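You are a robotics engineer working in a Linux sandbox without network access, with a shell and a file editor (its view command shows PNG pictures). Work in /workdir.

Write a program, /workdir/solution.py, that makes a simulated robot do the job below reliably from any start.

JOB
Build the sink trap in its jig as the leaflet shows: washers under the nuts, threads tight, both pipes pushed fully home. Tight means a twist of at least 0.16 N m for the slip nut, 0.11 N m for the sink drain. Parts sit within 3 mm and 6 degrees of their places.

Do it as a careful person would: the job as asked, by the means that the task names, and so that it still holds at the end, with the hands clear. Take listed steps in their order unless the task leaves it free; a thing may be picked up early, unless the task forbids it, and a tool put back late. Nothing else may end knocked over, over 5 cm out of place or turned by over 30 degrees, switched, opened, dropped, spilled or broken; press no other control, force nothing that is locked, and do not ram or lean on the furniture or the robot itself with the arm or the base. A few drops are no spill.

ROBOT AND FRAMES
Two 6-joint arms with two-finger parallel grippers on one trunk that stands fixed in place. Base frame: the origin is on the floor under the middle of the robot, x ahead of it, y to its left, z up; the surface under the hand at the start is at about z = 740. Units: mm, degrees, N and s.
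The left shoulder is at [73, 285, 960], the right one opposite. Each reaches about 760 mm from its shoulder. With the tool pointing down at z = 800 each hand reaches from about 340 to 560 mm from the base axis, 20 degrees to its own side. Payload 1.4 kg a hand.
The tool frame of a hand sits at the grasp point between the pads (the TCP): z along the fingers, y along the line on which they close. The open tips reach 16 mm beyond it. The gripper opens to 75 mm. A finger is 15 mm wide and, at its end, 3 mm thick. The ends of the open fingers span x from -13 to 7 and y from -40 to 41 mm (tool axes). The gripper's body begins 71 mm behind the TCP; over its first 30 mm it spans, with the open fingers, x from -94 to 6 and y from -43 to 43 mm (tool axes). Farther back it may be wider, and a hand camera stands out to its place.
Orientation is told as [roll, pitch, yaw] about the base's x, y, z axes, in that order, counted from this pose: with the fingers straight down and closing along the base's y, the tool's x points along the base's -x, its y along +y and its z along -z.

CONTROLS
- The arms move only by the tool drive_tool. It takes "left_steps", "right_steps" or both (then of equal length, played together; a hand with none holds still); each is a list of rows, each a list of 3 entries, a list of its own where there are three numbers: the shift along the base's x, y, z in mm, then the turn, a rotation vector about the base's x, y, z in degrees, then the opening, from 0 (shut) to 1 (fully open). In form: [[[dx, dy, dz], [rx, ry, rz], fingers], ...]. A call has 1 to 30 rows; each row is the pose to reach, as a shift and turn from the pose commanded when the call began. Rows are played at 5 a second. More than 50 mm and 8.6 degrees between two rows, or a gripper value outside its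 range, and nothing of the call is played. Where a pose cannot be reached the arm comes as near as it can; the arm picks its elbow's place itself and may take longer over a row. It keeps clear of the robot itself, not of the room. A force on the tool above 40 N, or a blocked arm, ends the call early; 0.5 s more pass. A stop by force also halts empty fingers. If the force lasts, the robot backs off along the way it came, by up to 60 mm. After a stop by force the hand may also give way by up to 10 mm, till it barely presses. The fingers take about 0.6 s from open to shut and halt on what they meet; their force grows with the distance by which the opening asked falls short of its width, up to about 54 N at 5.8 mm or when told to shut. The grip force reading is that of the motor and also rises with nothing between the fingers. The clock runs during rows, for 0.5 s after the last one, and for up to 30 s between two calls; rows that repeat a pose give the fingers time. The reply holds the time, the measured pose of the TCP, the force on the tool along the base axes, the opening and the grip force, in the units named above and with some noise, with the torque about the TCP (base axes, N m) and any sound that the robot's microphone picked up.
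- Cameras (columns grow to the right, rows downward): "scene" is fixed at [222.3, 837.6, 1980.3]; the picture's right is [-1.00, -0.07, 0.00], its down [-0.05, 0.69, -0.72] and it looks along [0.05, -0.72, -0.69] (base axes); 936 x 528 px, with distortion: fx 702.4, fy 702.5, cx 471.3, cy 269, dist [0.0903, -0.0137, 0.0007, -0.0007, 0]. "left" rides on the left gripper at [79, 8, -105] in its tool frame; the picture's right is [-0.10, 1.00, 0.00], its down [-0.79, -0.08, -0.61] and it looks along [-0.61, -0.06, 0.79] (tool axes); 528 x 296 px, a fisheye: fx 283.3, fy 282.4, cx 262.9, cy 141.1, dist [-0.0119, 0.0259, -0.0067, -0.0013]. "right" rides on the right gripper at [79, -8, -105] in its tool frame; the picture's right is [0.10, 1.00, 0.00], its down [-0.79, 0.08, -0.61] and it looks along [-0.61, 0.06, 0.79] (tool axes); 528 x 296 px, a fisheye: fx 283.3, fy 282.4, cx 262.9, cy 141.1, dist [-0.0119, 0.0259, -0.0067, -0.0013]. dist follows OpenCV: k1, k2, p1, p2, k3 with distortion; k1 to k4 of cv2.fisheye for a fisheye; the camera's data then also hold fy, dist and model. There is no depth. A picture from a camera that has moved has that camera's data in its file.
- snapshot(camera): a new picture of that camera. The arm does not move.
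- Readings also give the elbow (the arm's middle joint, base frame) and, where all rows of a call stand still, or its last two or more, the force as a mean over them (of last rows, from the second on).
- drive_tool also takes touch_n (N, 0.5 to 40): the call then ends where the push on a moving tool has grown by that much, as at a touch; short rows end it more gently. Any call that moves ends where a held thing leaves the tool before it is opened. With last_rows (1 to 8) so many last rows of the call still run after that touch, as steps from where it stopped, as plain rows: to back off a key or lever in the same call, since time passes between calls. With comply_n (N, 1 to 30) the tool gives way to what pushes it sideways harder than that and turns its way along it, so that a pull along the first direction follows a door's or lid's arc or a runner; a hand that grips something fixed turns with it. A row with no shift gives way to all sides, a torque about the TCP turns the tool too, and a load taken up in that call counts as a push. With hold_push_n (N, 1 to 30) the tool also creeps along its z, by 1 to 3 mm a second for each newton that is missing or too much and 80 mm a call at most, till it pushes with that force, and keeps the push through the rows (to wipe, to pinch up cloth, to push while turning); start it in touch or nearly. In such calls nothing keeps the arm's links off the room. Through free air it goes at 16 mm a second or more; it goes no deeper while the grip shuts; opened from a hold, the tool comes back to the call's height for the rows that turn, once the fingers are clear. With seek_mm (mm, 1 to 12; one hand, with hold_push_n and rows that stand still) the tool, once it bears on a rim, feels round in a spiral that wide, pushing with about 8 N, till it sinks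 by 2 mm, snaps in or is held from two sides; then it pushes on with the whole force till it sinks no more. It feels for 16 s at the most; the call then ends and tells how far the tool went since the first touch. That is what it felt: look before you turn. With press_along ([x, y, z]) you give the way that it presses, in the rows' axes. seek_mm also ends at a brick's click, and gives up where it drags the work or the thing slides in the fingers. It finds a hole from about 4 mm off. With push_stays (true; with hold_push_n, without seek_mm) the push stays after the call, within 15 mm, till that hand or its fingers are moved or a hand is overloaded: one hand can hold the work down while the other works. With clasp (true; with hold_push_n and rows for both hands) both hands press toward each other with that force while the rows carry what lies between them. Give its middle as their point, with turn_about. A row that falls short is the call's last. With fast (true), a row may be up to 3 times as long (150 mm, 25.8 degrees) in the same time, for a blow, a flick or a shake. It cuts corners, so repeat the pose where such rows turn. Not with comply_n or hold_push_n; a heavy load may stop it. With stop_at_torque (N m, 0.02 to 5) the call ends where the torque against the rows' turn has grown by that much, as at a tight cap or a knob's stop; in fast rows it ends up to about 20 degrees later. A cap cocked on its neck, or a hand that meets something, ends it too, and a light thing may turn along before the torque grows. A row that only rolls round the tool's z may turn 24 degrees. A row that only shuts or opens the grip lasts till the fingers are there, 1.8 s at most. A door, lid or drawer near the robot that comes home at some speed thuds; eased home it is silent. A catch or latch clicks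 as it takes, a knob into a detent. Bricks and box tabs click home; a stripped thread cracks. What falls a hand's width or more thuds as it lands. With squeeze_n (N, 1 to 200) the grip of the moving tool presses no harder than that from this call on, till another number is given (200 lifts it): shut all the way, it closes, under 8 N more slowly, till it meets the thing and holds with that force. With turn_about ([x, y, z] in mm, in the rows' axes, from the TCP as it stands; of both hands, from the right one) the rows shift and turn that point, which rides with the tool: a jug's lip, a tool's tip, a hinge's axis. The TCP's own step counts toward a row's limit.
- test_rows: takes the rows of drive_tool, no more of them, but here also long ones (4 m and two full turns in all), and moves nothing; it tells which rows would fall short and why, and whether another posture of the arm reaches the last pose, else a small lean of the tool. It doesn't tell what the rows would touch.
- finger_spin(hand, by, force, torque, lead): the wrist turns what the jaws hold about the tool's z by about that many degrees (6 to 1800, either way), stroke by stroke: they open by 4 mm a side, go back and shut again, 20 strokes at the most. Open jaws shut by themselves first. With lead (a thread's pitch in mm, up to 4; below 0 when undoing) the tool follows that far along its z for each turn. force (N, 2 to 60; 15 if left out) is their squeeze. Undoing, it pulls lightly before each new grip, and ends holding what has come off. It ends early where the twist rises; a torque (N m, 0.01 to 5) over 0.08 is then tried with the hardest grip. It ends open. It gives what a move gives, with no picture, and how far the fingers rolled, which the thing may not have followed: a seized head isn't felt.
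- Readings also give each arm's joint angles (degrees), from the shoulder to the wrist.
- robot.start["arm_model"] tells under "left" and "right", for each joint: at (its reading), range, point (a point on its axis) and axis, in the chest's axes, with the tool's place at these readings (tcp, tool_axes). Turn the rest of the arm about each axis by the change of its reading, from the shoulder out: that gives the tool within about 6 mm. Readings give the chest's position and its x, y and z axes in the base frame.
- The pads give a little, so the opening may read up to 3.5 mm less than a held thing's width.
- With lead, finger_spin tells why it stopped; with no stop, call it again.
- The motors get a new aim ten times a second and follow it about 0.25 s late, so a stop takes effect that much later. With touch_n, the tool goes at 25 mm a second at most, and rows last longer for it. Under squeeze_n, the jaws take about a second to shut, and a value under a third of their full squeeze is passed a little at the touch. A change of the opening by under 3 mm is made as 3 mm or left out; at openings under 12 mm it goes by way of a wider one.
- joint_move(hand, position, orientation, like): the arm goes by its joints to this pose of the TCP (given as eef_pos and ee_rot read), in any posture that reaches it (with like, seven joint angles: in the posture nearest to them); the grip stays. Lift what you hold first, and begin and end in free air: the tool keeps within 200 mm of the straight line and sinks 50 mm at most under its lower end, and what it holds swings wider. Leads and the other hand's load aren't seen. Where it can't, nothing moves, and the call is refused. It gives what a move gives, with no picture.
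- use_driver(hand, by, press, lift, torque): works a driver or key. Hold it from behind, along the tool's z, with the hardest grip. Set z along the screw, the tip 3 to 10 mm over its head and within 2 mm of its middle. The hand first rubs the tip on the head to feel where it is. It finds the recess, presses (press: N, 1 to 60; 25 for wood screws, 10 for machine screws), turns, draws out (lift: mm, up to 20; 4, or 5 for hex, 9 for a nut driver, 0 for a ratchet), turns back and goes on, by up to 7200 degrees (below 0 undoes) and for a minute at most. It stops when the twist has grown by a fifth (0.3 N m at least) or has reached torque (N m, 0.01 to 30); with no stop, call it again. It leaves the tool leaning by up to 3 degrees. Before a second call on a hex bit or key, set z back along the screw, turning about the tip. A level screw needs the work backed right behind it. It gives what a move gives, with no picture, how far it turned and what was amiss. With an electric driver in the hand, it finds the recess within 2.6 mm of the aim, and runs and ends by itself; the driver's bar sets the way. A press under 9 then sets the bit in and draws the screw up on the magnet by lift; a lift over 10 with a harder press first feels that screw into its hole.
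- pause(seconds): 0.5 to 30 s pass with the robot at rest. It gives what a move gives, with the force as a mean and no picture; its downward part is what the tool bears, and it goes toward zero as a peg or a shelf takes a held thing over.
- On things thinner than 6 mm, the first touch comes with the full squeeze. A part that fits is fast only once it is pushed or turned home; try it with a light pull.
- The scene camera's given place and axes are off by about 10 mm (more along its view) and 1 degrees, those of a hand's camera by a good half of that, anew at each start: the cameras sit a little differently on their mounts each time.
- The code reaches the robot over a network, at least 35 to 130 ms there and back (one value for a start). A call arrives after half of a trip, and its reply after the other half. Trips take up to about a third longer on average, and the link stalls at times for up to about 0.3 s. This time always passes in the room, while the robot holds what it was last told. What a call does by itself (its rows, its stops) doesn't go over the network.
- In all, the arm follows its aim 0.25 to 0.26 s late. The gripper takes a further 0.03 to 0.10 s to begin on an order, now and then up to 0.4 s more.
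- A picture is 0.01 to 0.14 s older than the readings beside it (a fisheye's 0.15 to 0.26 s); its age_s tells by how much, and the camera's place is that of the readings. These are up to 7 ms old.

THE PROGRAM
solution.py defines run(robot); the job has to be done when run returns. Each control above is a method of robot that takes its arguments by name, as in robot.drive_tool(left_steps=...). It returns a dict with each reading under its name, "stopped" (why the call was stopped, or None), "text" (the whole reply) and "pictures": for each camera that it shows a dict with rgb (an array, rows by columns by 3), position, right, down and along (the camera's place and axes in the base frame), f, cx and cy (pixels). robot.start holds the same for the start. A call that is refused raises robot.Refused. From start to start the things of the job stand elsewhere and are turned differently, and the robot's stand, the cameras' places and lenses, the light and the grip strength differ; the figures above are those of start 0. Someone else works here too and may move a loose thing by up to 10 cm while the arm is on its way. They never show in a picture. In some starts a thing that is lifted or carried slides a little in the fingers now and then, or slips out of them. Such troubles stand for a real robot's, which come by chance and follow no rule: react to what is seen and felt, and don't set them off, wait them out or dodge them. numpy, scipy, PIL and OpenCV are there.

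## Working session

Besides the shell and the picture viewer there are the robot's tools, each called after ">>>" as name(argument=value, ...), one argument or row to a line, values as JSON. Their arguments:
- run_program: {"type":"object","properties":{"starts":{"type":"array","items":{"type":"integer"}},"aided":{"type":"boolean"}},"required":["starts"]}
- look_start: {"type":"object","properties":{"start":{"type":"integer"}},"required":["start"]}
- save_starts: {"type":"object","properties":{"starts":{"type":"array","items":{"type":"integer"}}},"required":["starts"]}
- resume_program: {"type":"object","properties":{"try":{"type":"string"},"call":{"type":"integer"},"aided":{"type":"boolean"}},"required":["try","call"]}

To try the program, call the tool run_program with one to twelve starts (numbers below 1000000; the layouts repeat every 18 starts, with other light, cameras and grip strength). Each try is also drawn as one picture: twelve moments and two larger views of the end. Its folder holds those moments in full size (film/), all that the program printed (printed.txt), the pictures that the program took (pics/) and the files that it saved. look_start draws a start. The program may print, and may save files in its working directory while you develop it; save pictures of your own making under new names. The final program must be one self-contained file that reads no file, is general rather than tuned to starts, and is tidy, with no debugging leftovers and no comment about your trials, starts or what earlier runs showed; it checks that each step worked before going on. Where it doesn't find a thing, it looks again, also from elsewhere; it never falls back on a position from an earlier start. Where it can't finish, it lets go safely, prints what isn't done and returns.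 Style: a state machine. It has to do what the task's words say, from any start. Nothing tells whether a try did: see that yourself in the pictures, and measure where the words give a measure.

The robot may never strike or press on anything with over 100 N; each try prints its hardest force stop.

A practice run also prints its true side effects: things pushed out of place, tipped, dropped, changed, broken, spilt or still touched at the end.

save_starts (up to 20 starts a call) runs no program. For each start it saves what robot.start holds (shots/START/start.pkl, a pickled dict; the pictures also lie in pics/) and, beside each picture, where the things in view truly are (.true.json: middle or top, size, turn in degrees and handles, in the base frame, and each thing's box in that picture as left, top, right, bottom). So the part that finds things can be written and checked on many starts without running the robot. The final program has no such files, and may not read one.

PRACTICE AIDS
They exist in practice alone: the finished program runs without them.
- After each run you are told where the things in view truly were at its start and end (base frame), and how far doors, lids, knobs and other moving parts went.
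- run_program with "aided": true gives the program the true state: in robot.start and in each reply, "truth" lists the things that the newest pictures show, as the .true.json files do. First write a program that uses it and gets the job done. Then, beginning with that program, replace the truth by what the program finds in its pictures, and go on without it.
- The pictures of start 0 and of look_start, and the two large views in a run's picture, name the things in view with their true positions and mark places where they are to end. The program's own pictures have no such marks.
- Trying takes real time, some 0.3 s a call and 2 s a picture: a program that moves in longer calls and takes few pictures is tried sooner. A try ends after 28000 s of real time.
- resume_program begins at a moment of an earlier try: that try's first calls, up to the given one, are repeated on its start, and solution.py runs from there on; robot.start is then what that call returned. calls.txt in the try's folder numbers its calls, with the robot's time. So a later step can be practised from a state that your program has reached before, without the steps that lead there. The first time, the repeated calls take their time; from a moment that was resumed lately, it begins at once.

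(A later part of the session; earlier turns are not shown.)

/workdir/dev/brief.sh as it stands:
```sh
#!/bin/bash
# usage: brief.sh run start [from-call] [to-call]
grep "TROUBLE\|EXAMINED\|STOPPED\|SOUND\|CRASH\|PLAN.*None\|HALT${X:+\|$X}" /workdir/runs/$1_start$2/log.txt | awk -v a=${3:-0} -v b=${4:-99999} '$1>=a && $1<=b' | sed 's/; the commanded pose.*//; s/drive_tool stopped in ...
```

>>> run_program(
  starts=[45,46,47,48,49,50,51,52,53,54,55,56],
  aided=true,
)

```text
start 45: the program ran to its end; ended at 2935 s after 1650 calls; force stops 0; side effects: none; picture: runs/066_start45/film.png
truly, at the start (base frame, mm): trap bend middle [459.0, -20.0, 760.0], turned -92.0 degrees; slip washer middle [467.0, -390.0, 767.0], turned -99.0 degrees; slip washer middle [457.0, -460.0, 767.0], turned -99.0 degrees; wall flange middle [482.0, 249.0, 748.0], turned 103.0 degrees; tailpiece gasket middle [446.0, -529.0, 767.0], turned -99.0 degrees; drain strainer middle [427.0, -301.0, 757.0], turned 78.0 degrees; slip nut middle [663.0, 40.0, 750.0], turned 142.0 degrees; slip nut middle [582.0, 127.0, 750.0], turned 66.0 degrees; chrome tailpiece middle [452.0, -199.0, 768.0], turned -3.0 degrees; wall arm middle [477.0, -684.0, 756.0], turned -15.0 degrees; sink drain middle [750.0, 72.0, 759.0], turned -91.0 degrees; peg board middle [491.0, -470.0, 757.0], turned -99.0 degrees
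truly, at the end (base frame, mm): trap bend middle [510.0, -225.0, 817.0], turned -91.0 degrees; wall flange middle [511.0, -387.0, 904.0], turned 3.0 degrees; drain strainer middle [510.0, -189.0, 971.0], turned 90.0 degrees; slip nut middle [510.0, -187.0, 882.0], turned -111.0 degrees; slip nut middle [509.0, -266.0, 860.0], turned -160.0 degrees; chrome tailpiece middle [510.0, -187.0, 898.0], turned 165.0 degrees; wall arm middle [510.0, -336.0, 877.0], turned -89.0 degrees; sink drain middle [510.0, -189.0, 948.0], turned 143.0 degrees; peg board middle [490.0, -470.0, 757.0], turned -99.0 degrees
The trap is built.

start 46: the program ran to its end; ended at 2976 s after 1716 calls; force stops 1, the hardest at 40 N; side effects: none; picture: runs/066_start46/film.png
truly, at the start (base frame, mm): trap bend middle [386.0, -90.0, 760.0], turned -87.0 degrees; slip washer middle [483.0, -412.0, 767.0], turned -88.0 degrees; slip washer middle [486.0, -481.0, 767.0], turned -88.0 degrees; wall flange middle [413.0, 211.0, 748.0], turned -86.0 degrees; tailpiece gasket middle [489.0, -551.0, 767.0], turned -88.0 degrees; drain strainer middle [396.0, -471.0, 757.0], turned 127.0 degrees; slip nut middle [513.0, 128.0, 750.0], turned -29.0 degrees; slip nut middle [588.0, 303.0, 750.0], turned 65.0 degrees; chrome tailpiece middle [656.0, -520.0, 756.0], turned 147.0 degrees; wall arm middle [465.0, -682.0, 756.0], turned -17.0 degrees; sink drain middle [673.0, -34.0, 759.0], turned -33.0 degrees; peg board middle [521.0, -485.0, 757.0], turned -88.0 degrees
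truly, at the end (base frame, mm): trap bend middle [510.0, -225.0, 817.0], turned -90.0 degrees; wall flange middle [506.0, -386.0, 905.0], turned -180.0 degrees; tailpiece gasket middle [507.0, -188.0, 937.0], turned -44.0 degrees; drain strainer middle [505.0, -189.0, 971.0], turned 130.0 degrees; slip nut middle [508.0, -266.0, 860.0], turned 112.0 degrees; slip nut middle [508.0, -187.0, 882.0], turned -174.0 degrees; chrome tailpiece middle [507.0, -187.0, 897.0], turned 33.0 degrees; wall arm middle [507.0, -336.0, 877.0], turned -91.0 degrees; sink drain middle [506.0, -188.0, 948.0], turned -64.0 degrees; peg board middle [521.0, -485.0, 757.0], turned -88.0 degrees
The trap is built.

start 47: the program ran to its end; ended at 3375 s after 1754 calls; force stops 0; side effects: none; picture: runs/066_start47/film.png
truly, at the start (base frame, mm): trap bend middle [531.0, 85.0, 760.0], turned -101.0 degrees; slip washer middle [371.0, -303.0, 767.0], turned -91.0 degrees; slip washer middle [369.0, -373.0, 767.0], turned -91.0 degrees; wall flange middle [409.0, 251.0, 748.0], turned -153.0 degrees; tailpiece gasket middle [368.0, -443.0, 767.0], turned -91.0 degrees; drain strainer middle [448.0, -424.0, 771.0], turned -55.0 degrees; slip nut middle [347.0, 16.0, 750.0], turned -165.0 degrees; slip nut middle [710.0, 82.0, 750.0], turned 173.0 degrees; chrome tailpiece middle [482.0, -127.0, 768.0], turned -39.0 degrees; wall arm middle [505.0, -594.0, 756.0], turned 13.0 degrees; sink drain middle [541.0, 382.0, 759.0], turned 150.0 degrees; peg board middle [404.0, -379.0, 757.0], turned -91.0 degrees
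truly, at the end (base frame, mm): trap bend middle [510.0, -125.0, 817.0], turned -90.0 degrees; slip washer middle [512.0, -162.0, 865.0], turned -53.0 degrees; wall flange middle [409.0, 251.0, 748.0], turned -153.0 degrees; tailpiece gasket middle [368.0, -443.0, 767.0], turned -91.0 degrees; drain strainer middle [448.0, -424.0, 771.0], turned -55.0 degrees; slip nut middle [511.0, -162.0, 864.0], turned -6.0 degrees; slip nut middle [512.0, -81.0, 878.0], turned -23.0 degrees; chrome tailpiece middle [512.0, -80.0, 894.0], turned 126.0 degrees; wall arm middle [589.0, -776.0, 756.0], turned -34.0 degrees; sink drain middle [541.0, 382.0, 759.0], turned 150.0 degrees; peg board middle [404.0, -379.0, 757.0], turned -91.0 degrees
Gave up: the wall arm was not found.
Not done: wall arm, wall flange, gasket, sink drain, strainer.

start 48: the program ran to its end; ended at 2165 s after 1251 calls; force stops 0; side effects: none; picture: runs/066_start48/film.png
truly, at the start (base frame, mm): trap bend middle [533.0, 163.0, 760.0], turned -89.0 degrees; slip washer middle [523.0, -192.0, 767.0], turned -88.0 degrees; slip washer middle [525.0, -262.0, 767.0], turned -88.0 degrees; wall flange middle [265.0, 220.0, 748.0], turned 40.0 degrees; tailpiece gasket middle [527.0, -332.0, 767.0], turned -88.0 degrees; drain strainer middle [630.0, -85.0, 757.0], turned 71.0 degrees; slip nut middle [326.0, -27.0, 750.0], turned -128.0 degrees; slip nut middle [654.0, 60.0, 750.0], turned -70.0 degrees; chrome tailpiece middle [395.0, -293.0, 756.0], turned 111.0 degrees; wall arm middle [460.0, -487.0, 756.0], turned -32.0 degrees; sink drain middle [507.0, 378.0, 759.0], turned -81.0 degrees; peg board middle [560.0, -266.0, 757.0], turned -88.0 degrees
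truly, at the end (base frame, mm): trap bend middle [510.0, -26.0, 817.0], turned -90.0 degrees; slip washer middle [511.0, 14.0, 883.0], turned -46.0 degrees; wall flange middle [509.0, -185.0, 908.0], turned 0.0 degrees; drain strainer middle [511.0, 15.0, 970.0], turned 157.0 degrees; slip nut middle [510.0, -65.0, 861.0], turned 42.0 degrees; slip nut middle [511.0, 15.0, 881.0], turned 111.0 degrees; chrome tailpiece middle [511.0, 15.0, 897.0], turned -154.0 degrees; wall arm middle [510.0, -135.0, 880.0], turned -91.0 degrees; sink drain middle [511.0, 15.0, 947.0], turned -125.0 degrees; peg board middle [560.0, -266.0, 757.0], turned -89.0 degrees
The trap is built.

start 49: the program ran to its end; ended at 2472 s after 2066 calls; force stops 0; side effects: none; picture: runs/066_start49/film.png
truly, at the start (base frame, mm): trap bend middle [512.0, 82.0, 760.0], turned -93.0 degrees; slip washer middle [454.0, -304.0, 767.0], turned -90.0 degrees; slip washer middle [454.0, -374.0, 767.0], turned -90.0 degrees; wall flange middle [512.0, 356.0, 748.0], turned 155.0 degrees; tailpiece gasket middle [454.0, -444.0, 767.0], turned -90.0 degrees; drain strainer middle [482.0, -647.0, 757.0], turned -77.0 degrees; slip nut middle [268.0, -73.0, 750.0], turned 115.0 degrees; slip nut middle [430.0, 218.0, 750.0], turned 165.0 degrees; chrome tailpiece middle [397.0, -526.0, 756.0], turned -65.0 degrees; wall arm middle [536.0, -561.0, 756.0], turned 0.0 degrees; sink drain middle [640.0, 29.0, 759.0], turned -119.0 degrees; peg board middle [489.0, -379.0, 757.0], turned -90.0 degrees
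truly, at the end (base frame, mm): trap bend middle [510.0, -125.0, 817.0], turned -90.0 degrees; slip washer middle [508.0, -90.0, 886.0], turned -75.0 degrees; slip washer middle [306.0, 118.0, 745.0], turned -33.0 degrees; wall flange middle [512.0, 356.0, 748.0], turned 155.0 degrees; tailpiece gasket middle [454.0, -444.0, 767.0], turned -90.0 degrees; drain strainer middle [482.0, -647.0, 757.0], turned -77.0 degrees; slip nut middle [268.0, -73.0, 750.0], turned 115.0 degrees; slip nut middle [430.0, 218.0, 750.0], turned 165.0 degrees; chrome tailpiece middle [397.0, -526.0, 756.0], turned -65.0 degrees; wall arm middle [536.0, -561.0, 756.0], turned 0.0 degrees; sink drain middle [640.0, 29.0, 759.0], turned -119.0 degrees; peg board middle [489.0, -379.0, 757.0], turned -90.0 degrees
Gave up: the slip washer does not go in.
Not done: slip washer, slip nut, slip nut, tailpiece, wall arm, wall flange, gasket, sink drain, strainer.

start 50: the program ran to its end; ended at 2456 s after 1490 calls; force stops 0; side effects: none; picture: runs/066_start50/film.png
truly, at the start (base frame, mm): trap bend middle [524.0, 191.0, 760.0], turned -77.0 degrees; slip washer middle [448.0, -196.0, 767.0], turned -98.0 degrees; slip washer middle [439.0, -265.0, 767.0], turned -98.0 degrees; wall flange middle [277.0, 61.0, 748.0], turned -48.0 degrees; tailpiece gasket middle [430.0, -334.0, 767.0], turned -98.0 degrees; drain strainer middle [636.0, -65.0, 757.0], turned 166.0 degrees; slip nut middle [636.0, 324.0, 750.0], turned -164.0 degrees; slip nut middle [626.0, 36.0, 750.0], turned -67.0 degrees; chrome tailpiece middle [377.0, -181.0, 756.0], turned 47.0 degrees; wall arm middle [477.0, -491.0, 756.0], turned 2.0 degrees; sink drain middle [518.0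, 468.0, 759.0], turned 119.0 degrees; peg board middle [473.0, -275.0, 757.0], turned -98.0 degrees
truly, at the end (base frame, mm): trap bend middle [510.0, -25.0, 817.0], turned -90.0 degrees; wall flange middle [508.0, -184.0, 911.0], turned 0.0 degrees; drain strainer middle [509.0, 18.0, 970.0], turned -169.0 degrees; slip nut middle [510.0, 16.0, 880.0], turned -7.0 degrees; slip nut middle [509.0, -64.0, 862.0], turned 173.0 degrees; chrome tailpiece middle [510.0, 16.0, 896.0], turned -151.0 degrees; wall arm middle [508.0, -134.0, 882.0], turned -91.0 degrees; sink drain middle [509.0, 17.0, 946.0], turned 57.0 degrees; peg board middle [475.0, -275.0, 757.0], turned -98.0 degrees
The trap is built.

start 51: the program ran to its end; ended at 2605 s after 1536 calls; force stops 0; side effects: none; picture: runs/066_start51/film.png
truly, at the start (base frame, mm): trap bend middle [545.0, 175.0, 760.0], turned -67.0 degrees; slip washer middle [402.0, -175.0, 767.0], turned -105.0 degrees; slip washer middle [384.0, -242.0, 767.0], turned -105.0 degrees; wall flange middle [564.0, 393.0, 748.0], turned -105.0 degrees; tailpiece gasket middle [366.0, -310.0, 767.0], turned -105.0 degrees; drain strainer middle [600.0, -94.0, 757.0], turned 84.0 degrees; slip nut middle [407.0, 310.0, 750.0], turned 63.0 degrees; slip nut middle [615.0, -26.0, 750.0], turned 13.0 degrees; chrome tailpiece middle [431.0, -49.0, 764.0], turned 177.0 degrees; wall arm middle [457.0, -468.0, 756.0], turned 9.0 degrees; sink drain middle [312.0, 318.0, 759.0], turned -100.0 degrees; peg board middle [416.0, -256.0, 757.0], turned -105.0 degrees
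truly, at the end (base frame, mm): trap bend middle [510.0, -25.0, 817.0], turned -90.0 degrees; wall flange middle [509.0, -187.0, 906.0], turned -2.0 degrees; drain strainer middle [509.0, 12.0, 971.0], turned 47.0 degrees; slip nut middle [509.0, 14.0, 882.0], turned -137.0 degrees; slip nut middle [510.0, -66.0, 861.0], turned 176.0 degrees; chrome tailpiece middle [509.0, 14.0, 897.0], turned -173.0 degrees; wall arm middle [509.0, -136.0, 878.0], turned -90.0 degrees; sink drain middle [509.0, 13.0, 948.0], turned -144.0 degrees; peg board middle [416.0, -256.0, 757.0], turned -105.0 degrees
The trap is built.

start 52: the program ran to its end; ended at 2583 s after 1501 calls; force stops 0; side effects: none; picture: runs/066_start52/film.png
truly, at the start (base frame, mm): trap bend middle [445.0, 215.0, 760.0], turned -73.0 degrees; slip washer middle [499.0, -158.0, 767.0], turned -81.0 degrees; slip washer middle [510.0, -227.0, 767.0], turned -81.0 degrees; wall flange middle [651.0, 384.0, 748.0], turned -117.0 degrees; tailpiece gasket middle [520.0, -296.0, 767.0], turned -81.0 degrees; drain strainer middle [604.0, 95.0, 757.0], turned -142.0 degrees; slip nut middle [367.0, 538.0, 750.0], turned -91.0 degrees; slip nut middle [559.0, 357.0, 750.0], turned -14.0 degrees; chrome tailpiece middle [558.0, -118.0, 770.0], turned -95.0 degrees; wall arm middle [434.0, -441.0, 756.0], turned 13.0 degrees; sink drain middle [468.0, 384.0, 759.0], turned -52.0 degrees; peg board middle [545.0, -227.0, 757.0], turned -81.0 degrees
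truly, at the end (base frame, mm): trap bend middle [510.0, 25.0, 817.0], turned -90.0 degrees; wall flange middle [513.0, -135.0, 907.0], turned 1.0 degrees; drain strainer middle [514.0, 64.0, 971.0], turned -99.0 degrees; slip nut middle [511.0, -16.0, 861.0], turned 60.0 degrees; slip nut middle [512.0, 64.0, 881.0], turned 136.0 degrees; chrome tailpiece middle [512.0, 64.0, 897.0], turned -139.0 degrees; wall arm middle [512.0, -85.0, 879.0], turned -90.0 degrees; sink drain middle [513.0, 64.0, 947.0], turned -89.0 degrees; peg board middle [545.0, -227.0, 757.0], turned -81.0 degrees
The trap is built.

start 53: the program ran to its end; ended at 2215 s after 1257 calls; force stops 0; side effects: none; picture: runs/066_start53/film.png
truly, at the start (base frame, mm): trap bend middle [573.0, -357.0, 760.0], turned -98.0 degrees; slip washer middle [267.0, -548.0, 767.0], turned -138.0 degrees; slip washer middle [215.0, -594.0, 767.0], turned -138.0 degrees; wall flange middle [677.0, -135.0, 748.0], turned -152.0 degrees; tailpiece gasket middle [163.0, -641.0, 767.0], turned -138.0 degrees; drain strainer middle [98.0, -529.0, 757.0], turned 170.0 degrees; slip nut middle [711.0, -230.0, 750.0], turned 153.0 degrees; slip nut middle [669.0, 9.0, 750.0], turned 152.0 degrees; chrome tailpiece middle [394.0, -599.0, 756.0], turned -37.0 degrees; wall arm middle [165.0, -841.0, 756.0], turned -61.0 degrees; sink drain middle [474.0, -12.0, 759.0], turned -29.0 degrees; peg board middle [234.0, -624.0, 757.0], turned -138.0 degrees
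truly, at the end (base frame, mm): trap bend middle [378.0, -414.0, 817.0], turned -135.0 degrees; wall flange middle [266.0, -529.0, 905.0], turned 138.0 degrees; drain strainer middle [405.0, -388.0, 971.0], turned 174.0 degrees; slip nut middle [406.0, -387.0, 882.0], turned -47.0 degrees; slip nut middle [350.0, -443.0, 861.0], turned -49.0 degrees; chrome tailpiece middle [406.0, -387.0, 897.0], turned 128.0 degrees; wall arm middle [301.0, -493.0, 878.0], turned -134.0 degrees; sink drain middle [406.0, -388.0, 948.0], turned -94.0 degrees; peg board middle [234.0, -624.0, 757.0], turned -138.0 degrees; trap leaflet middle [528.0, -711.0, 873.0], turned -139.0 degrees
The trap is built.

start 54: the program ran to its end; ended at 2575 s after 1389 calls; force stops 0; side effects: none; picture: runs/066_start54/film.png
truly, at the start (base frame, mm): trap bend middle [417.0, -285.0, 760.0], turned -140.0 degrees; slip washer middle [204.0, -555.0, 767.0], turned -137.0 degrees; slip washer middle [153.0, -603.0, 767.0], turned -137.0 degrees; wall flange middle [635.0, -175.0, 748.0], turned -111.0 degrees; tailpiece gasket middle [102.0, -651.0, 767.0], turned -137.0 degrees; drain strainer middle [144.0, -486.0, 757.0], turned 79.0 degrees; slip nut middle [355.0, -113.0, 750.0], turned 49.0 degrees; slip nut middle [630.0, -320.0, 750.0], turned 127.0 degrees; chrome tailpiece middle [344.0, -588.0, 756.0], turned 3.0 degrees; wall arm middle [-11.0, -764.0, 756.0], turned -47.0 degrees; sink drain middle [493.0, -31.0, 759.0], turned 52.0 degrees; peg board middle [174.0, -632.0, 757.0], turned -137.0 degrees
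truly, at the end (base frame, mm): trap bend middle [343.0, -449.0, 817.0], turned -135.0 degrees; wall flange middle [232.0, -566.0, 906.0], turned -44.0 degrees; drain strainer middle [373.0, -424.0, 971.0], turned -97.0 degrees; slip nut middle [315.0, -478.0, 861.0], turned 158.0 degrees; slip nut middle [372.0, -422.0, 881.0], turned -75.0 degrees; chrome tailpiece middle [372.0, -423.0, 897.0], turned 139.0 degrees; wall arm middle [267.0, -529.0, 879.0], turned -134.0 degrees; sink drain middle [372.0, -424.0, 947.0], turned -28.0 degrees; peg board middle [174.0, -632.0, 757.0], turned -137.0 degrees; trap leaflet middle [584.0, -668.0, 873.0], turned -126.0 degrees
The trap is built.

start 55: the program ran to its end; ended at 2357 s after 1292 calls; force stops 0; side effects: none; picture: runs/066_start55/film.png
truly, at the start (base frame, mm): trap bend middle [517.0, 174.0, 760.0], turned -90.0 degrees; slip washer middle [471.0, -193.0, 767.0], turned -85.0 degrees; slip washer middle [476.0, -263.0, 767.0], turned -85.0 degrees; wall flange middle [489.0, 330.0, 748.0], turned -113.0 degrees; tailpiece gasket middle [482.0, -333.0, 767.0], turned -85.0 degrees; drain strainer middle [394.0, -252.0, 757.0], turned 10.0 degrees; slip nut middle [295.0, 123.0, 750.0], turned -59.0 degrees; slip nut middle [644.0, 113.0, 750.0], turned 88.0 degrees; chrome tailpiece middle [661.0, -154.0, 756.0], turned -165.0 degrees; wall arm middle [592.0, -501.0, 756.0], turned -23.0 degrees; sink drain middle [331.0, 347.0, 759.0], turned -101.0 degrees; peg board middle [512.0, -265.0, 757.0], turned -85.0 degrees
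truly, at the end (base frame, mm): trap bend middle [510.0, -25.0, 817.0], turned -90.0 degrees; wall flange middle [507.0, -188.0, 905.0], turned 1.0 degrees; drain strainer middle [505.0, 12.0, 971.0], turned 37.0 degrees; slip nut middle [508.0, -66.0, 860.0], turned 63.0 degrees; slip nut middle [508.0, 13.0, 882.0], turned -96.0 degrees; chrome tailpiece middle [507.0, 13.0, 897.0], turned 148.0 degrees; wall arm middle [508.0, -136.0, 877.0], turned -90.0 degrees; sink drain middle [506.0, 12.0, 948.0], turned -108.0 degrees; peg board middle [512.0, -265.0, 757.0], turned -85.0 degrees
The trap is built.

start 56: the program ran to its end; ended at 2240 s after 1316 calls; force stops 0; side effects: none; picture: runs/066_start56/film.png
truly, at the start (base frame, mm): trap bend middle [585.0, 273.0, 760.0], turned -93.0 degrees; slip washer middle [383.0, -86.0, 767.0], turned -103.0 degrees; slip washer middle [367.0, -154.0, 767.0], turned -103.0 degrees; wall flange middle [596.0, 476.0, 748.0], turned -172.0 degrees; tailpiece gasket middle [351.0, -222.0, 767.0], turned -103.0 degrees; drain strainer middle [622.0, 54.0, 757.0], turned 138.0 degrees; slip nut middle [485.0, 388.0, 750.0], turned -85.0 degrees; slip nut middle [417.0, 575.0, 750.0], turned -92.0 degrees; chrome tailpiece middle [421.0, -256.0, 770.0], turned 168.0 degrees; wall arm middle [493.0, -395.0, 756.0], turned -5.0 degrees; sink drain middle [724.0, 393.0, 759.0], turned 127.0 degrees; peg board middle [400.0, -167.0, 757.0], turned -103.0 degrees
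truly, at the end (base frame, mm): trap bend middle [510.0, 75.0, 817.0], turned -90.0 degrees; wall flange middle [512.0, -85.0, 908.0], turned 179.0 degrees; drain strainer middle [512.0, 114.0, 971.0], turned -164.0 degrees; slip nut middle [511.0, 35.0, 861.0], turned 84.0 degrees; slip nut middle [511.0, 115.0, 881.0], turned 32.0 degrees; chrome tailpiece middle [512.0, 115.0, 897.0], turned -114.0 degrees; wall arm middle [512.0, -35.0, 879.0], turned -90.0 degrees; sink drain middle [512.0, 114.0, 947.0], turned 81.0 degrees; peg board middle [400.0, -167.0, 757.0], turned -103.0 degrees
The trap is built.
```

```bash
cd /workdir/dev; W=130 bash brief.sh 066 47 | head -60; echo; W=130 bash brief.sh 066 49 | head -50
```

```text
149 PLAN nut None
174 PLAN nut None
309 EX trap bend -1.1 0.3 0.7 bend 510 -125 817 y-90 t0
359 EX washer 0.9 1.5 8.6 washer 509 -85 884 y-63 t8
373 !! the washer did not sit right
383 STOPPED row 2 (right hand): the held thing left the tool
383 !! the right hand ran into something
384 STOPPED row 1 (right hand): the held thing left the tool
462 !! the washer was not found
467 EX washer 0.7 0.7 3.0 washer 509 -82 882 y-111 t4
517 EX washer 1.8 0.1 1.0 washer 508 -164 864 y-54 t2
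664 EX nut -0.4 0.1 0.2 nut 511 -84 881 y-23 t1
867 EX nut 0.1 0.1 0.5 nut 510 -168 858 y-7 t4
908 !! the tailpiece is not where it should be
1021 !! the tailpiece is not where it should be
1124 !! the tailpiece is not where it should be
1300 SOUND heard snap
1307 EX tailpiece 0.4 0.3 0.9 tailpiece 512 -80 894 y126 t4
1323 STOPPED row 13 (right hand): the held thing left the tool
1323 SOUND heard thud, thud
1323 !! the right arm was stopped on its way
1405 !! the wall arm is not where it should be
1490 !! the wall arm was not found
1504 !! the wall arm is not in the trap
1584 !! the wall arm was not found
1597 !! the wall arm is not in the trap
1667 !! the right arm was stopped on its way
1668 PLAN wall arm None
1668 !! the wall arm is not where it should be
1751 !! the wall arm was not found

199 EX trap bend -1.7 1.5 0.7 bend 510 -125 817 y-90 t1
242 EX washer 1.1 1.7 9.8 washer 508 -85 884 y-59 t11
249 !! the washer did not sit right
282 EX washer 1.7 0.2 0.8 washer 510 -82 881 y-70 t3
334 EX washer 1.9 1.0 6.7 washer 508 -163 866 y-62 t9
345 !! the washer did not sit right
580 !! the washer does not go in
759 !! the washer does not go in
929 !! the washer does not go in
1145 !! the washer does not go in
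1330 !! the washer does not go in
1560 !! the washer does not go in
1773 !! the washer does not go in
2055 !! the washer does not go in
```

```bash
cd /workdir/dev; cat sh.sh; bash sh.sh 066 49 300 420 | cut -c1-190 | head -70
```

```text
#!/bin/bash
# usage: sh.sh run start from to [exclude]
awk -v a=$3 -v b=$4 '$1>=a && $1<=b' /workdir/runs/$1_start$2/log.txt | grep -v "STATE plan\|STATE choose\|STATE handle\|reached${5:+\|$5}" | sed 's/depth //; s/; the commanded pose.*//; s/slip //g; s/ cpu=.*//; s/  */ /g' | cut -c1-${W:-150}
300 #gauge r jig 0.91/255 bend 0.78/337 washer 0.91/116 washer 0.66/167 drift [-0.1 0.1 -0. -0.2 -0. -0. ] washer [-0.5 0.1 0.8 0.1 0.6 -0.1] bend [ 0
300 look -16.0 side 1.7 tilt 0.3 F [ 0. -1. 2.] roll -3.4
300 STATE drop_in washer t=590
303 #gauge r jig 0.92/285 bend 0.77/350 washer 0.90/118 washer 0.61/166 drift [ 0.1 0. -0. -0. -0.1 -0.1] washer [-0.1 -0. 0.2 0.1 -0. -0. ] bend [ 0.
303 look -9.7 side 1.0 tilt 1.0 F [2. 0. 1.] roll -3.3
312 #gauge r jig 0.93/328 bend 0.83/338 washer 0.86/111 washer 0.66/167 drift [ 0. -0. 0. 0. 0.1 0.1] washer [ 0.2 -0. -0.4 0.1 -0.4 -0. ] bend [ 0.3 
312 look -6.8 side 1.2 tilt 1.1 F [-0. 0. 0.] roll -3.4
315 #gauge r jig 0.91/294 bend 0.78/339 washer 0.85/115 washer 0.71/165 drift [ 0.1 0. -0. -0. 0. -0. ] washer [ 0.1 -0. -0.3 -0. -0.1 0. ] bend [ 0.2
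315 look -7.0 side 0.8 tilt 0.8 F [-1. -0. -0.] roll -3.4
320 #gauge r jig 0.93/320 bend 0.81/340 washer 0.81/113 washer 0.67/166 drift [-0. -0. -0. 0. 0.1 0. ] washer [ 0.1 -0. -0.2 0.1 -0.1 -0. ] bend [ 0.2
320 look -6.5 side 0.9 tilt 0.9 F [ 0. 0. -0.] roll -3.5
321 advance 0 0.1 side 0.9 tilt 1.4 F [-1. 0. -1.] roll -3.5
322 advance 0 0.3 side 0.6 tilt 1.3 F [-2. -1. 0.] roll -3.5
323 #gauge r jig 0.92/347 bend 0.81/313 washer 0.85/103 washer 0.64/160 drift [-0. 0. -0. 0. 0. -0.] washer [-0.5 0. -0.3 -0.1 4.1 0. ] bend [ 0.4 -0.
323 look -0.3 side 1.1 tilt 5.8 F [-2. -1. 0.] roll -3.5
324 advance 0 1.6 side 1.5 tilt 6.0 F [ 1. 1. -0.] roll -3.5
328 #gauge r jig 0.91/336 bend 0.81/289 washer 0.89/72 washer 0.73/156 drift [ 0.1 0. -0. 0. -0. 0. ] washer [ 0.9 0. -0.1 -0.1 1.3 0. ] bend [ 0.3 -0
330 #gauge r jig 0.89/259 bend 0.79/269 washer 0.87/90 washer 0.73/147 drift [-0.1 0. 0. 0. 0.1 0.1] washer [ 0.2 -0.1 -0.2 -0.2 -0.2 -0. ] bend [ 0.1
330 released 0.73 [-0. -0.5 -1.8 0.4 7.1 0. ] washer 508 -163 866 y-62 t9
330 STATE examine washer t=621
332 #gauge r jig 0.87/419 bend 0.76/194 washer 0.00/0 washer 0.79/137 drift [ 0.1 0.1 -0.1 -0.1 0.2 0.2] washer [ 0. 0.2 0.1 -0.2 -0. -0. ] bend [ 0.5
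332 #watched 1 [ 0.1 -0.3 -1.7 0.2 7.1 0. ]
334 #gauge r jig 0.82/238 bend 0.74/308 washer 0.99/132 washer 0.79/141 drift [ 0.1 0. -0. -0. 0.1 0.4] washer [-0.8 -0.4 -0.3 -0. -0.4 -0. ] bend [-0
334 #watched 2 [-0.7 -0.7 -1.9 0.1 6.6 0. ]
334 EXAMINED washer 1.9 1.0 6.7 bend [ 3.8 0.4 1.1 0.9 -3.1 -0.1] washer 508 -163 866 y-62 t9
334 STATE take_out washer t=628
334 grasp 330.19 right 22.83 38 0
337 #gauge r jig 0.87/300 bend 0.78/245 washer 0.83/65 washer 0.77/137 drift [ 0. 0.1 -0. -0.1 0.1 -0. ] washer [ 0. 0.2 0.4 -0.1 0.2 0. ] bend [ 0.5 
339 #gauge r jig 0.88/356 bend 0.77/264 washer 0.85/48 washer 0.76/150 drift [-0. 0. -0. 0. -0. -0.] washer [ 0. 0.1 0.1 -0. 0.1 -0. ] bend [ 0.3 -0.1
342 #gauge r jig 0.89/383 bend 0.79/283 washer 0.93/40 washer 0.71/161 drift [ 0. -0. -0. 0. -0.1 0. ] washer [ 0.1 0.1 0.1 -0.1 0.1 -0. ] bend [ 0.5 
344 #gauge r jig 0.88/417 bend 0.79/276 washer 0.88/43 washer 0.30/158 drift [-0. 0. 0. 0. 0.1 0. ] washer [ 0. 0. 0.7 0.1 0. -0. ] bend [ 0.6 0.3 0.2
345 TROUBLE the washer did not sit right
345 STATE recover washer t=647
348 #gauge r washer 0.62/156 drift [0. 0. 0. 0. 0. 0.] washer [-1.1 0.9 -1.2 -2.9 -0.6 1.3]
348 PLAN washer place r z13 t29 j3=82 o22
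348 STATE bring washer t=650
350 #gauge r jig 0.91/134 bend 0.80/353 washer 0.83/142 washer 0.61/160 drift [-0. 0. 0.1 -0.2 0.1 0. ] washer [-0.4 -0. 0.5 -0.4 0.1 0.2] bend [-0.9 
350 look -16.2 side 3.8 tilt 0.8 F [-0. 0. 1.] roll -0.5
350 STATE drop_in washer t=654
356 #gauge r jig 0.91/152 bend 0.81/382 washer 0.80/144 washer 0.59/158 drift [ 0.1 -0.1 0. 0. -0. 0. ] washer [ 0.1 0. 0. -0.1 -0.2 0.1] bend [-0.1 0
356 look -10.8 side 1.0 tilt 0.6 F [-1. 1. 0.] roll -0.4
360 #gauge r jig 0.92/156 bend 0.78/370 washer 0.76/146 washer 0.63/158 drift [ 0.1 -0. 0. -0.1 -0. 0. ] washer [ 0.1 -0. -0.2 -0.1 -0. 0.1] bend [-0.
360 look -5.5 side 0.7 tilt 1.2 F [-1. -0. 0.] roll -0.4
361 advance 0 -3.0 side 0.5 tilt 1.3 F [ 0. -1. -0.] roll -0.4
362 advance 0 -3.0 side 0.4 tilt 1.6 F [ 0. -0. 1.] roll -0.4
363 advance 0 -1.9 side 1.0 tilt 1.7 F [1. 1. 0.] roll -0.4
364 advance 0 -1.8 side 0.6 tilt 1.8 F [-2. -1. -0.] roll -0.4
365 advance 0 -1.6 side 1.1 tilt 1.6 F [-1. -1. 2.] roll -0.4
366 #gauge r jig 0.91/157 bend 0.78/351 washer 0.77/151 washer 0.48/159 drift [-0. -0.1 0. 0. 0.2 0.1] washer [ 0.1 -0.1 -0.4 -0.2 0.3 0.2] bend [ 0.2
366 look -2.7 side 0.7 tilt 1.6 F [-1. -1. 2.] roll -0.2
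367 advance 0 -3.1 side 1.5 tilt 1.5 F [-2. -0. 0.] roll -0.2
368 advance 0 -3.0 side 1.5 tilt 1.5 F [-2. 0. 2.] roll -0.2
369 #gauge r jig 0.91/156 bend 0.77/356 washer 0.75/152 washer 0.51/155 drift [ 0.1 0. 0. -0.1 -0.1 0. ] washer [ 0.2 -0.1 -0.3 -0.2 0.2 0.2] bend [ 0
369 look -2.9 side 1.0 tilt 1.6 F [-2. 0. 2.] roll 0.1
373 #gauge r jig 0.93/162 bend 0.80/357 washer 0.79/146 washer 0.62/156 drift [-0. 0. 0. -0.1 0. -0. ] washer [ 0.2 0. -0.3 -0.1 0.1 0.1] bend [-0.2 -
373 look -4.9 side 0.6 tilt 1.6 F [-2. -0. -2.] roll -0.5
374 advance 0 -4.0 side 0.7 tilt 2.2 F [ 0. -1. 0.] roll -0.5
375 advance 0 -2.6 side 0.8 tilt 2.0 F [-2. -0. 0.] roll -0.5
376 advance 0 -2.6 side 0.5 tilt 2.1 F [0. 1. 1.] roll -0.5
377 advance 0 -2.6 side 1.1 tilt 2.1 F [1. 0. 2.] roll -0.5
378 #gauge r jig 0.92/156 bend 0.80/351 washer 0.75/150 washer 0.63/159 drift [ 0. -0. -0. 0.1 -0. -0. ] washer [ 0.2 0. -0.5 -0.3 0.6 0.2] bend [ 0.1
378 look -3.3 side 0.2 tilt 2.2 F [1. 0. 2.] roll -0.1
379 advance 0 -3.1 side 0.7 tilt 2.4 F [-4. -1. -1.] roll -0.1
380 advance 0 -3.4 side 1.4 tilt 2.4 F [ 1. -1. 0.] roll -0.1
381 #gauge r jig 0.92/143 bend 0.79/361 washer 0.75/153 washer 0.66/158 drift [ 0. 0. 0. -0. 0. -0.] washer [ 0.2 -0. -0.4 -0.1 -0.2 0.1] bend [ 0.1 0
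381 look -3.6 side 1.2 tilt 2.4 F [ 1. -1. 0.] roll -0.1
385 #gauge r jig 0.92/153 bend 0.75/395 washer 0.74/148 washer 0.66/158 drift [-0. -0. 0. 0. 0. 0.] washer [-0. 0. 0. -0.1 -0.2 0. ] bend [-0.1 -0. 0.
385 look -5.5 side 0.9 tilt 2.3 F [ 0. 0. -0.] roll -0.6
390 #gauge r jig 0.91/142 bend 0.74/393 washer 0.74/148 washer 0.66/158 drift [-0.1 -0. -0. -0. 0.1 -0. ] washer [ 0. 0. -0. -0.1 -0.2 0.1] bend [-0. 
390 look -5.6 side 0.8 tilt 2.7 F [ 0. 0. -1.] roll -0.7
```

```bash
cd /workdir/dev; cat gz.py | head -20; python gz.py 066_start49 323 332 344 348 366 378
```

```text
"""zoom on the joint: gz.py RUN n...; overlays the saved poses"""
from ck import *
d=glob.glob(f'/workdir/runs/{sys.argv[1]}*')[0]; ims=[]
SHP={'jig':JIG,'trap bend':BEND,'slip washer':WASHER,'slip nut':NUT,'tailpiece':TAILPIECE,'wall arm':WALL_ARM,'wall flange':FLANGE,'gasket':GASKET,'sink drain':DRAIN,'strainer':STRAINER}
W,H,K=[int(v) for v in os.environ.get('Z','150,110,3').split(',')]
for n in sys.argv[2:]:
    pic,poses=pickle.load(open(f'{d}/g/{n}.pkl','rb')); placed=[(SHP[k],T) for k,T in poses if k in SHP]
    items=[(Outline(pic,*one,[o for o in placed if o is not one],spacing=5),one[1]) for one in placed] if not os.environ.get('RAW') else []
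    uv=pic.project(apply(placed[-1][1],[0,0,float(os.environ.get('AT',0))]))
    im=draw(pic,items,K,box=(uv,W,H))[...,::-1].copy(); cv2.putText(im,n,(5,22),0,.7,(0,255,255),2); ims.append(im)
cv2.imwrite('/workdir/dev/v.png',grid(ims,min(len(ims),2 if len(ims) in (2,4) else 3)))
```

View /workdir/dev/v.png

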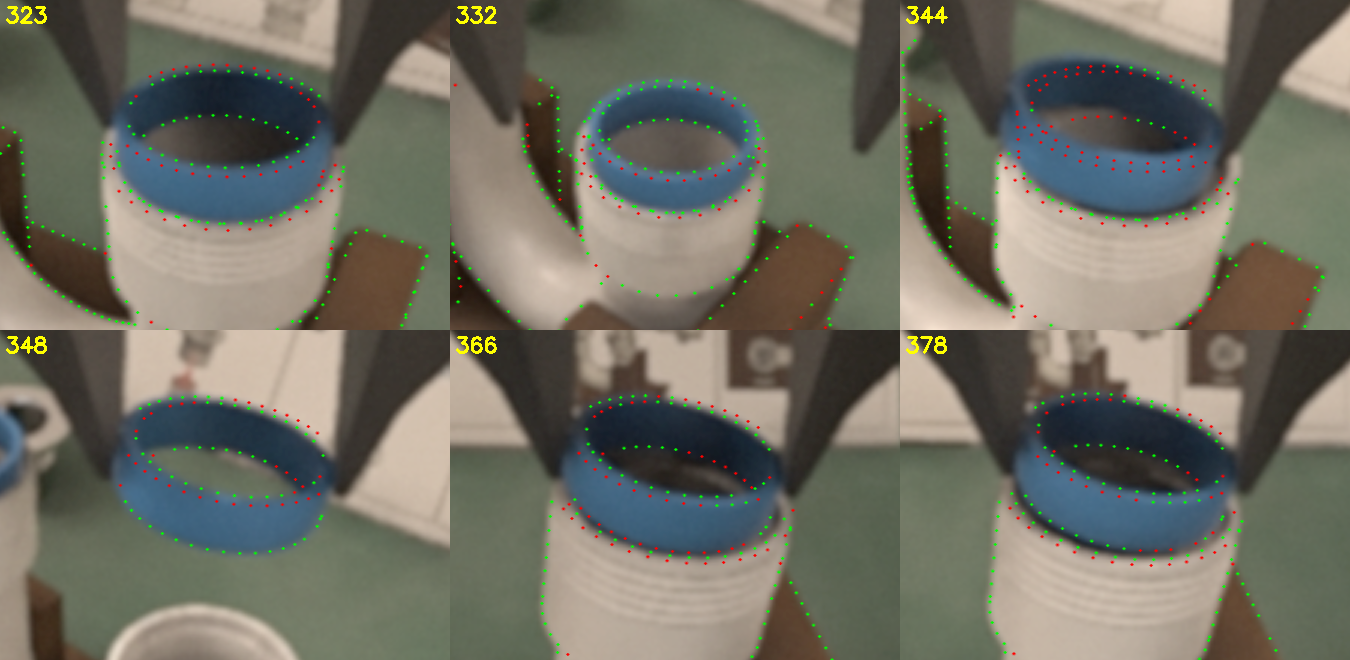

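```bash
cd /workdir/dev; W=200 bash sh.sh 066 47 140 260 "#gauge\|look \|advance" | head -40;  W=230 bash sh.sh 066 47 867 1140 "#gauge\|still there" | head -50
```

```text
140 closed 30.8 32 53.7
142 PLAN tailpiece put r z30 t13 j3=91 o22
142 path right 2 18 0.04
149 STATE leave_be tailpiece t=349
149 PLAN nut None
149 STATE make_room nut t=349
154 spotted nut 0.87 [-3.2 -0.2 -5.9 0.7 -0.9 -0.1]
174 dragged 0.89 [ 26.88 -19.43 0.73]
174 PLAN nut None
174 STATE make_room nut t=388
179 spotted nut 0.85 [ 1.6 2.8 -1.4 -1.3 -0.5 -0. ]
200 dragged 0.88 [12.94 -0.56 0.47]
200 PLAN nut pick l z15 t44 j3=62 o14 | put l z15 t45 j3=136 o22
204 spotted nut 0.9 [-3.5 0.7 -3.9 -0. -0.5 0. ]
226 closed 50.8 51 53.5
228 PLAN nut put l z16 t46 j3=138 o22
237 STATE leave_be nut t=478
237 PLAN trap bend pick l z80 t26 j3=82 o22 | pass>r z97 | place r z97 t30 j3=96 o22
242 spotted trap bend 0.86 [ 2.7 -2.8 -1.8 -0.5 0.3 -0.1]
251 closed 33.9 35 53.9
253 PLAN trap bend pass>r z97 | place r z97 t30 j3=96 o22
867 STATE examine nut t=1471
867 EXAMINED nut 0.1 0.1 0.5 bend [-2.4 -0.2 -0. -0. 3.5 -0.4] nut 510 -168 858 y-7 t4
867 STATE look_for_thread tailpiece t=1471
870 thread 0.61 1.54
872 thread 0.72 3.07
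872 PLAN tailpiece pick l z12 t0 j3=93 o22 | put l z12 t0 j3=122 o22 | pick r z55 t45 j3=132 o22 | place r z55 t42 j3=79 o22
877 spotted tailpiece 0.7 [-2.9 -3.9 -1.7 -2. 2.2 0.1]
889 closed 30.8 32 53.5
891 PLAN tailpiece put l z11 t1 j3=124 o22 | pick r z55 t45 j3=132 o22 | place r z55 t42 j3=79 o22
902 PLAN tailpiece pick r z55 t45 j3=132 o22 | place r z55 t42 j3=79 o22
908 spotted tailpiece 0.26 [-4.2 -7.3 0.1 -4.7 -0.1 4.8]
908 TROUBLE the tailpiece is not where it should be
908 STATE recover tailpiece t=1562
910 STATE search tailpiece t=1566
1009 STOCK board:406,-398,747/0 tailp:260,69,755/90 arm:495,-624,755/90 flang:437,236,748/0 gaske:368,-461,766/0 drain:574,364,759/0 strai:445,-446,770/0
1009 STATE look_for_thread tailpiece t=1772
1012 thread 0.6 1.43
1015 thread 0.76 3.25
1015 PLAN tailpiece pick r z55 t22 j3=107 o22 | place r z55 t65 j3=85 o22
1021 spotted tailpiece 0.44 [-1.6 6.7 3.1 0.5 0. 0.3]
1021 TROUBLE the tailpiece is not where it should be
1021 STATE recover tailpiece t=1814
1023 STATE search tailpiece t=1818
1112 STOCK board:406,-398,747/0 tailp:262,69,755/90 arm:495,-624,755/90 flang:437,236,748/0 gaske:368,-461,766/0 drain:574,364,759/0 strai:445,-446,770/0
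1112 STATE look_for_thread tailpiece t=2004
1115 thread 0.61 1.83
1118 thread 0.77 3.01
1118 PLAN tailpiece pick r z55 t45 j3=134 o22 | place r z55 t42 j3=79 o22
1124 spotted tailpiece 0.24 [-4.6 -7.2 -0.3 -4.3 -0. 3. ]
1124 TROUBLE the tailpiece is not where it should be
1124 STATE recover tailpiece t=2051
1126 STATE search tailpiece t=2054
```

```bash
cd /workdir/dev; W=200 bash sh.sh 066 47 1307 1760 "still there" | head -64
```

```text
1307 #gauge r jig 0.89/9 bend 1.00/9 washer 0.00/3 washer 0.00/5 nut 0.86/125 nut 0.60/43 tailpiece 0.78/149 drift [-0. 0.1 0.1 -0.1 -0. 0.1] tailpiece [ 0.1 -0.1 -0.1 0.1 0.5 -0. ] bend [-0.1 -0. 0.1
1307 STATE examine tailpiece t=2403
1307 EXAMINED tailpiece 0.4 0.3 0.9 bend [ 2.3 -0.1 0.6 0. -1.7 0.9] tailpiece 512 -80 894 y126 t4
1307 PLAN wall arm pick r z75 t45 j3=68 o22 | pass>l z75 | place l z75 t90 j3=63 o8
1312 spotted wall arm 0.92 [-2.3 1.1 0.7 -1.1 0.8 0.4]
1314 #gauge r arm 0.93/181 drift [-0. -0. -0. 0. 0. -0.] arm [ 0.5 0.6 -0. -0. -0. 0.2]
1316 #gauge r arm 0.94/145 drift [ 0. 0.1 0. -0. -0. -0. ] arm [-0.6 0.5 0.1 0.2 0.1 -0.2]
1319 #gauge r arm 1.00/122 drift [-0. -0.1 -0.1 -0. -0. 0. ] arm [ 0.1 -0.1 -0.2 0. -0.1 0. ]
1320 closed 31.1 32.0 53.9
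1322 #gauge r arm 0.97/121 drift [-0. -0. -0. -0. -0. -0.] arm [-0. -0. -0.1 -1.2 -0. 0.4]
1322 PLAN wall arm pass>l z75 | place l z75 t90 j3=63 o8
1323 STOPPED drive_tool stopped in row 13 (right hand): the held thing left the tool
1323 SOUND heard thud, thud
1323 TROUBLE the right arm was stopped on its way
1323 STATE recover wall arm t=2430
1324 STATE search wall arm t=2430
1399 STOCK board:406,-398,747/0 arm:775,-346,766/89 flang:437,236,748/0 gaske:368,-461,766/0 drain:574,364,759/0 strai:445,-446,770/0
1399 PLAN wall arm pick r z75 t61 j3=60 o8 | pass>l z75 | place l z75 t76 j3=74 o22
1405 spotted wall arm 0.39 [-1.6 1.9 3.5 -1.4 0.5 -4. ]
1405 TROUBLE the wall arm is not where it should be
1405 STATE recover wall arm t=2602
1407 STATE search wall arm t=2606
1490 STOCK board:406,-398,747/0 arm:? flang:437,236,748/0 gaske:368,-461,766/0 drain:574,364,759/0 strai:445,-446,770/0
1490 TROUBLE the wall arm was not found
1490 STATE recover wall arm t=2785
1491 STATE examine wall arm t=2788
1495 #gauge r jig 0.84/263 bend 0.89/102 washer 0.00/3 washer 0.00/3 nut 0.76/95 nut 0.74/96 tailpiece 0.72/111 arm 0.17/140 drift [-0.1 -0.1 -0. -0. 0. -0. ] arm [ 0.3 -0.4 -1. 2.1 0.3 0.1] bend [ 0.
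1495 #watched 0 [ 0.2 0.4 -1. 2.1 0.3 0.1]
1498 #gauge r jig 0.93/72 bend 0.00/0 washer 0.00/0 washer 0.00/4 nut 0.00/0 nut 0.79/58 tailpiece 0.00/0 arm 0.05/151 drift [-0.1 0.2 0.1 -0.2 0.2 0. ] arm [ 0.5 -0.4 0.2 -0.2 -0. 0. ] bend [ 0.1 0. 
1498 #watched 0 [ 0.5 -0.5 0.2 -0.2 -0. 0. ]
1502 #gauge r jig 0.96/372 bend 0.87/31 washer 0.00/0 washer 0.00/0 nut 0.67/27 nut 0.89/18 tailpiece 0.56/34 arm 0.05/168 drift [ 0.1 0. 0. -0.1 -0.1 0.2] arm [ 0.1 0. -0.3 -0.3 -0.2 0.3] bend [ 0.1 
1502 #watched 0 [ 0.2 -0.1 -0.3 -0.3 -0.2 0.3]
1504 #gauge r jig 0.92/222 bend 0.95/143 washer 0.00/2 washer 0.00/2 nut 0.85/107 nut 0.77/117 tailpiece 0.69/124 arm 0.25/153 drift [ 0. -0.1 -0. -0.1 0.1 0.1] arm [-0.2 0.2 2. -1.9 -0.2 -0.2] bend [
1504 #watched 0 [-0.1 -0.4 2. -1.9 -0.2 -0.2]
1504 TROUBLE the wall arm is not in the trap
1504 STATE recover wall arm t=2821
1505 STATE search wall arm t=2823
1584 STOCK board:406,-398,747/0 arm:? flang:437,236,748/0 gaske:368,-461,766/0 drain:574,364,759/0 strai:445,-446,770/0
1584 TROUBLE the wall arm was not found
1584 STATE recover wall arm t=2998
1585 STATE examine wall arm t=3000
1588 #gauge r jig 0.83/224 bend 0.88/95 washer 0.00/1 washer 0.00/2 nut 0.84/89 nut 0.73/102 tailpiece 0.79/100 arm 0.15/135 drift [-0.1 0.1 0. -0.3 0. 0.1] arm [-0.3 -0. 0.6 -1. 1. -0.1] bend [ 0.2 0
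1588 #watched 0 [-0.6 -0.4 0.6 -1. 1. -0.1]
1590 #gauge r jig 0.92/71 bend 0.00/0 washer 0.00/0 washer 0.00/5 nut 0.00/0 nut 0.69/36 tailpiece 0.00/0 arm 0.03/158 drift [ 0. 0.2 0.1 -0.1 0.2 -0.1] arm [ 0.3 -0.2 0.2 0.3 0.6 0. ] bend [ 0.1 0.2 
1590 #watched 0 [ 0.1 -0.1 0.2 0.3 0.6 0. ]
1594 #gauge r jig 0.94/287 bend 0.77/26 washer 0.00/1 washer 0.00/0 nut 0.59/27 nut 0.90/21 tailpiece 0.55/53 arm 0.06/162 drift [ 0.1 -0.2 -0.1 -0. -0.2 0.1] arm [-0.1 0.1 0.3 -0.8 -1.8 -0.2] bend [ 
1594 #watched 0 [ 0.5 -0.2 0.3 -0.8 -1.8 -0.2]
1597 #gauge r jig 0.92/36 bend 0.00/6 washer 0.00/0 washer 0.00/3 nut 0.00/0 nut 0.78/82 tailpiece 0.70/66 arm 0.20/142 drift [-0.1 -0. -0. -0.1 0.1 0.2] arm [ 0.4 -0.2 0. 0.2 -1.8 0.4] bend [-0.1 -0.
1597 #watched 0 [ 1. -0.1 0. 0.2 -1.8 0.4]
1597 TROUBLE the wall arm is not in the trap
1597 STATE recover wall arm t=3033
1598 STATE search wall arm t=3035
1667 REACH right hand out of reach, approached as far as the arm can row 14 (row 14: the arm would meet the robot's body; short by 6.0 mm and 5.0 degrees)
1667 TROUBLE the right arm was stopped on its way
1667 STATE recover wall arm t=3188
1668 PLAN wall arm None
1668 STATE make_room wall arm t=3189
1668 TROUBLE the wall arm is not where it should be
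1668 STATE recover wall arm t=3189
1669 STATE search wall arm t=3190
1751 STOCK board:406,-398,747/0 arm:? flang:437,236,748/0 gaske:368,-461,766/0 drain:574,364,759/0 strai:445,-446,770/0
1751 TROUBLE the wall arm was not found
1751 STATE give_up wall arm t=3368
1753 STATE finish wall arm t=3371
```

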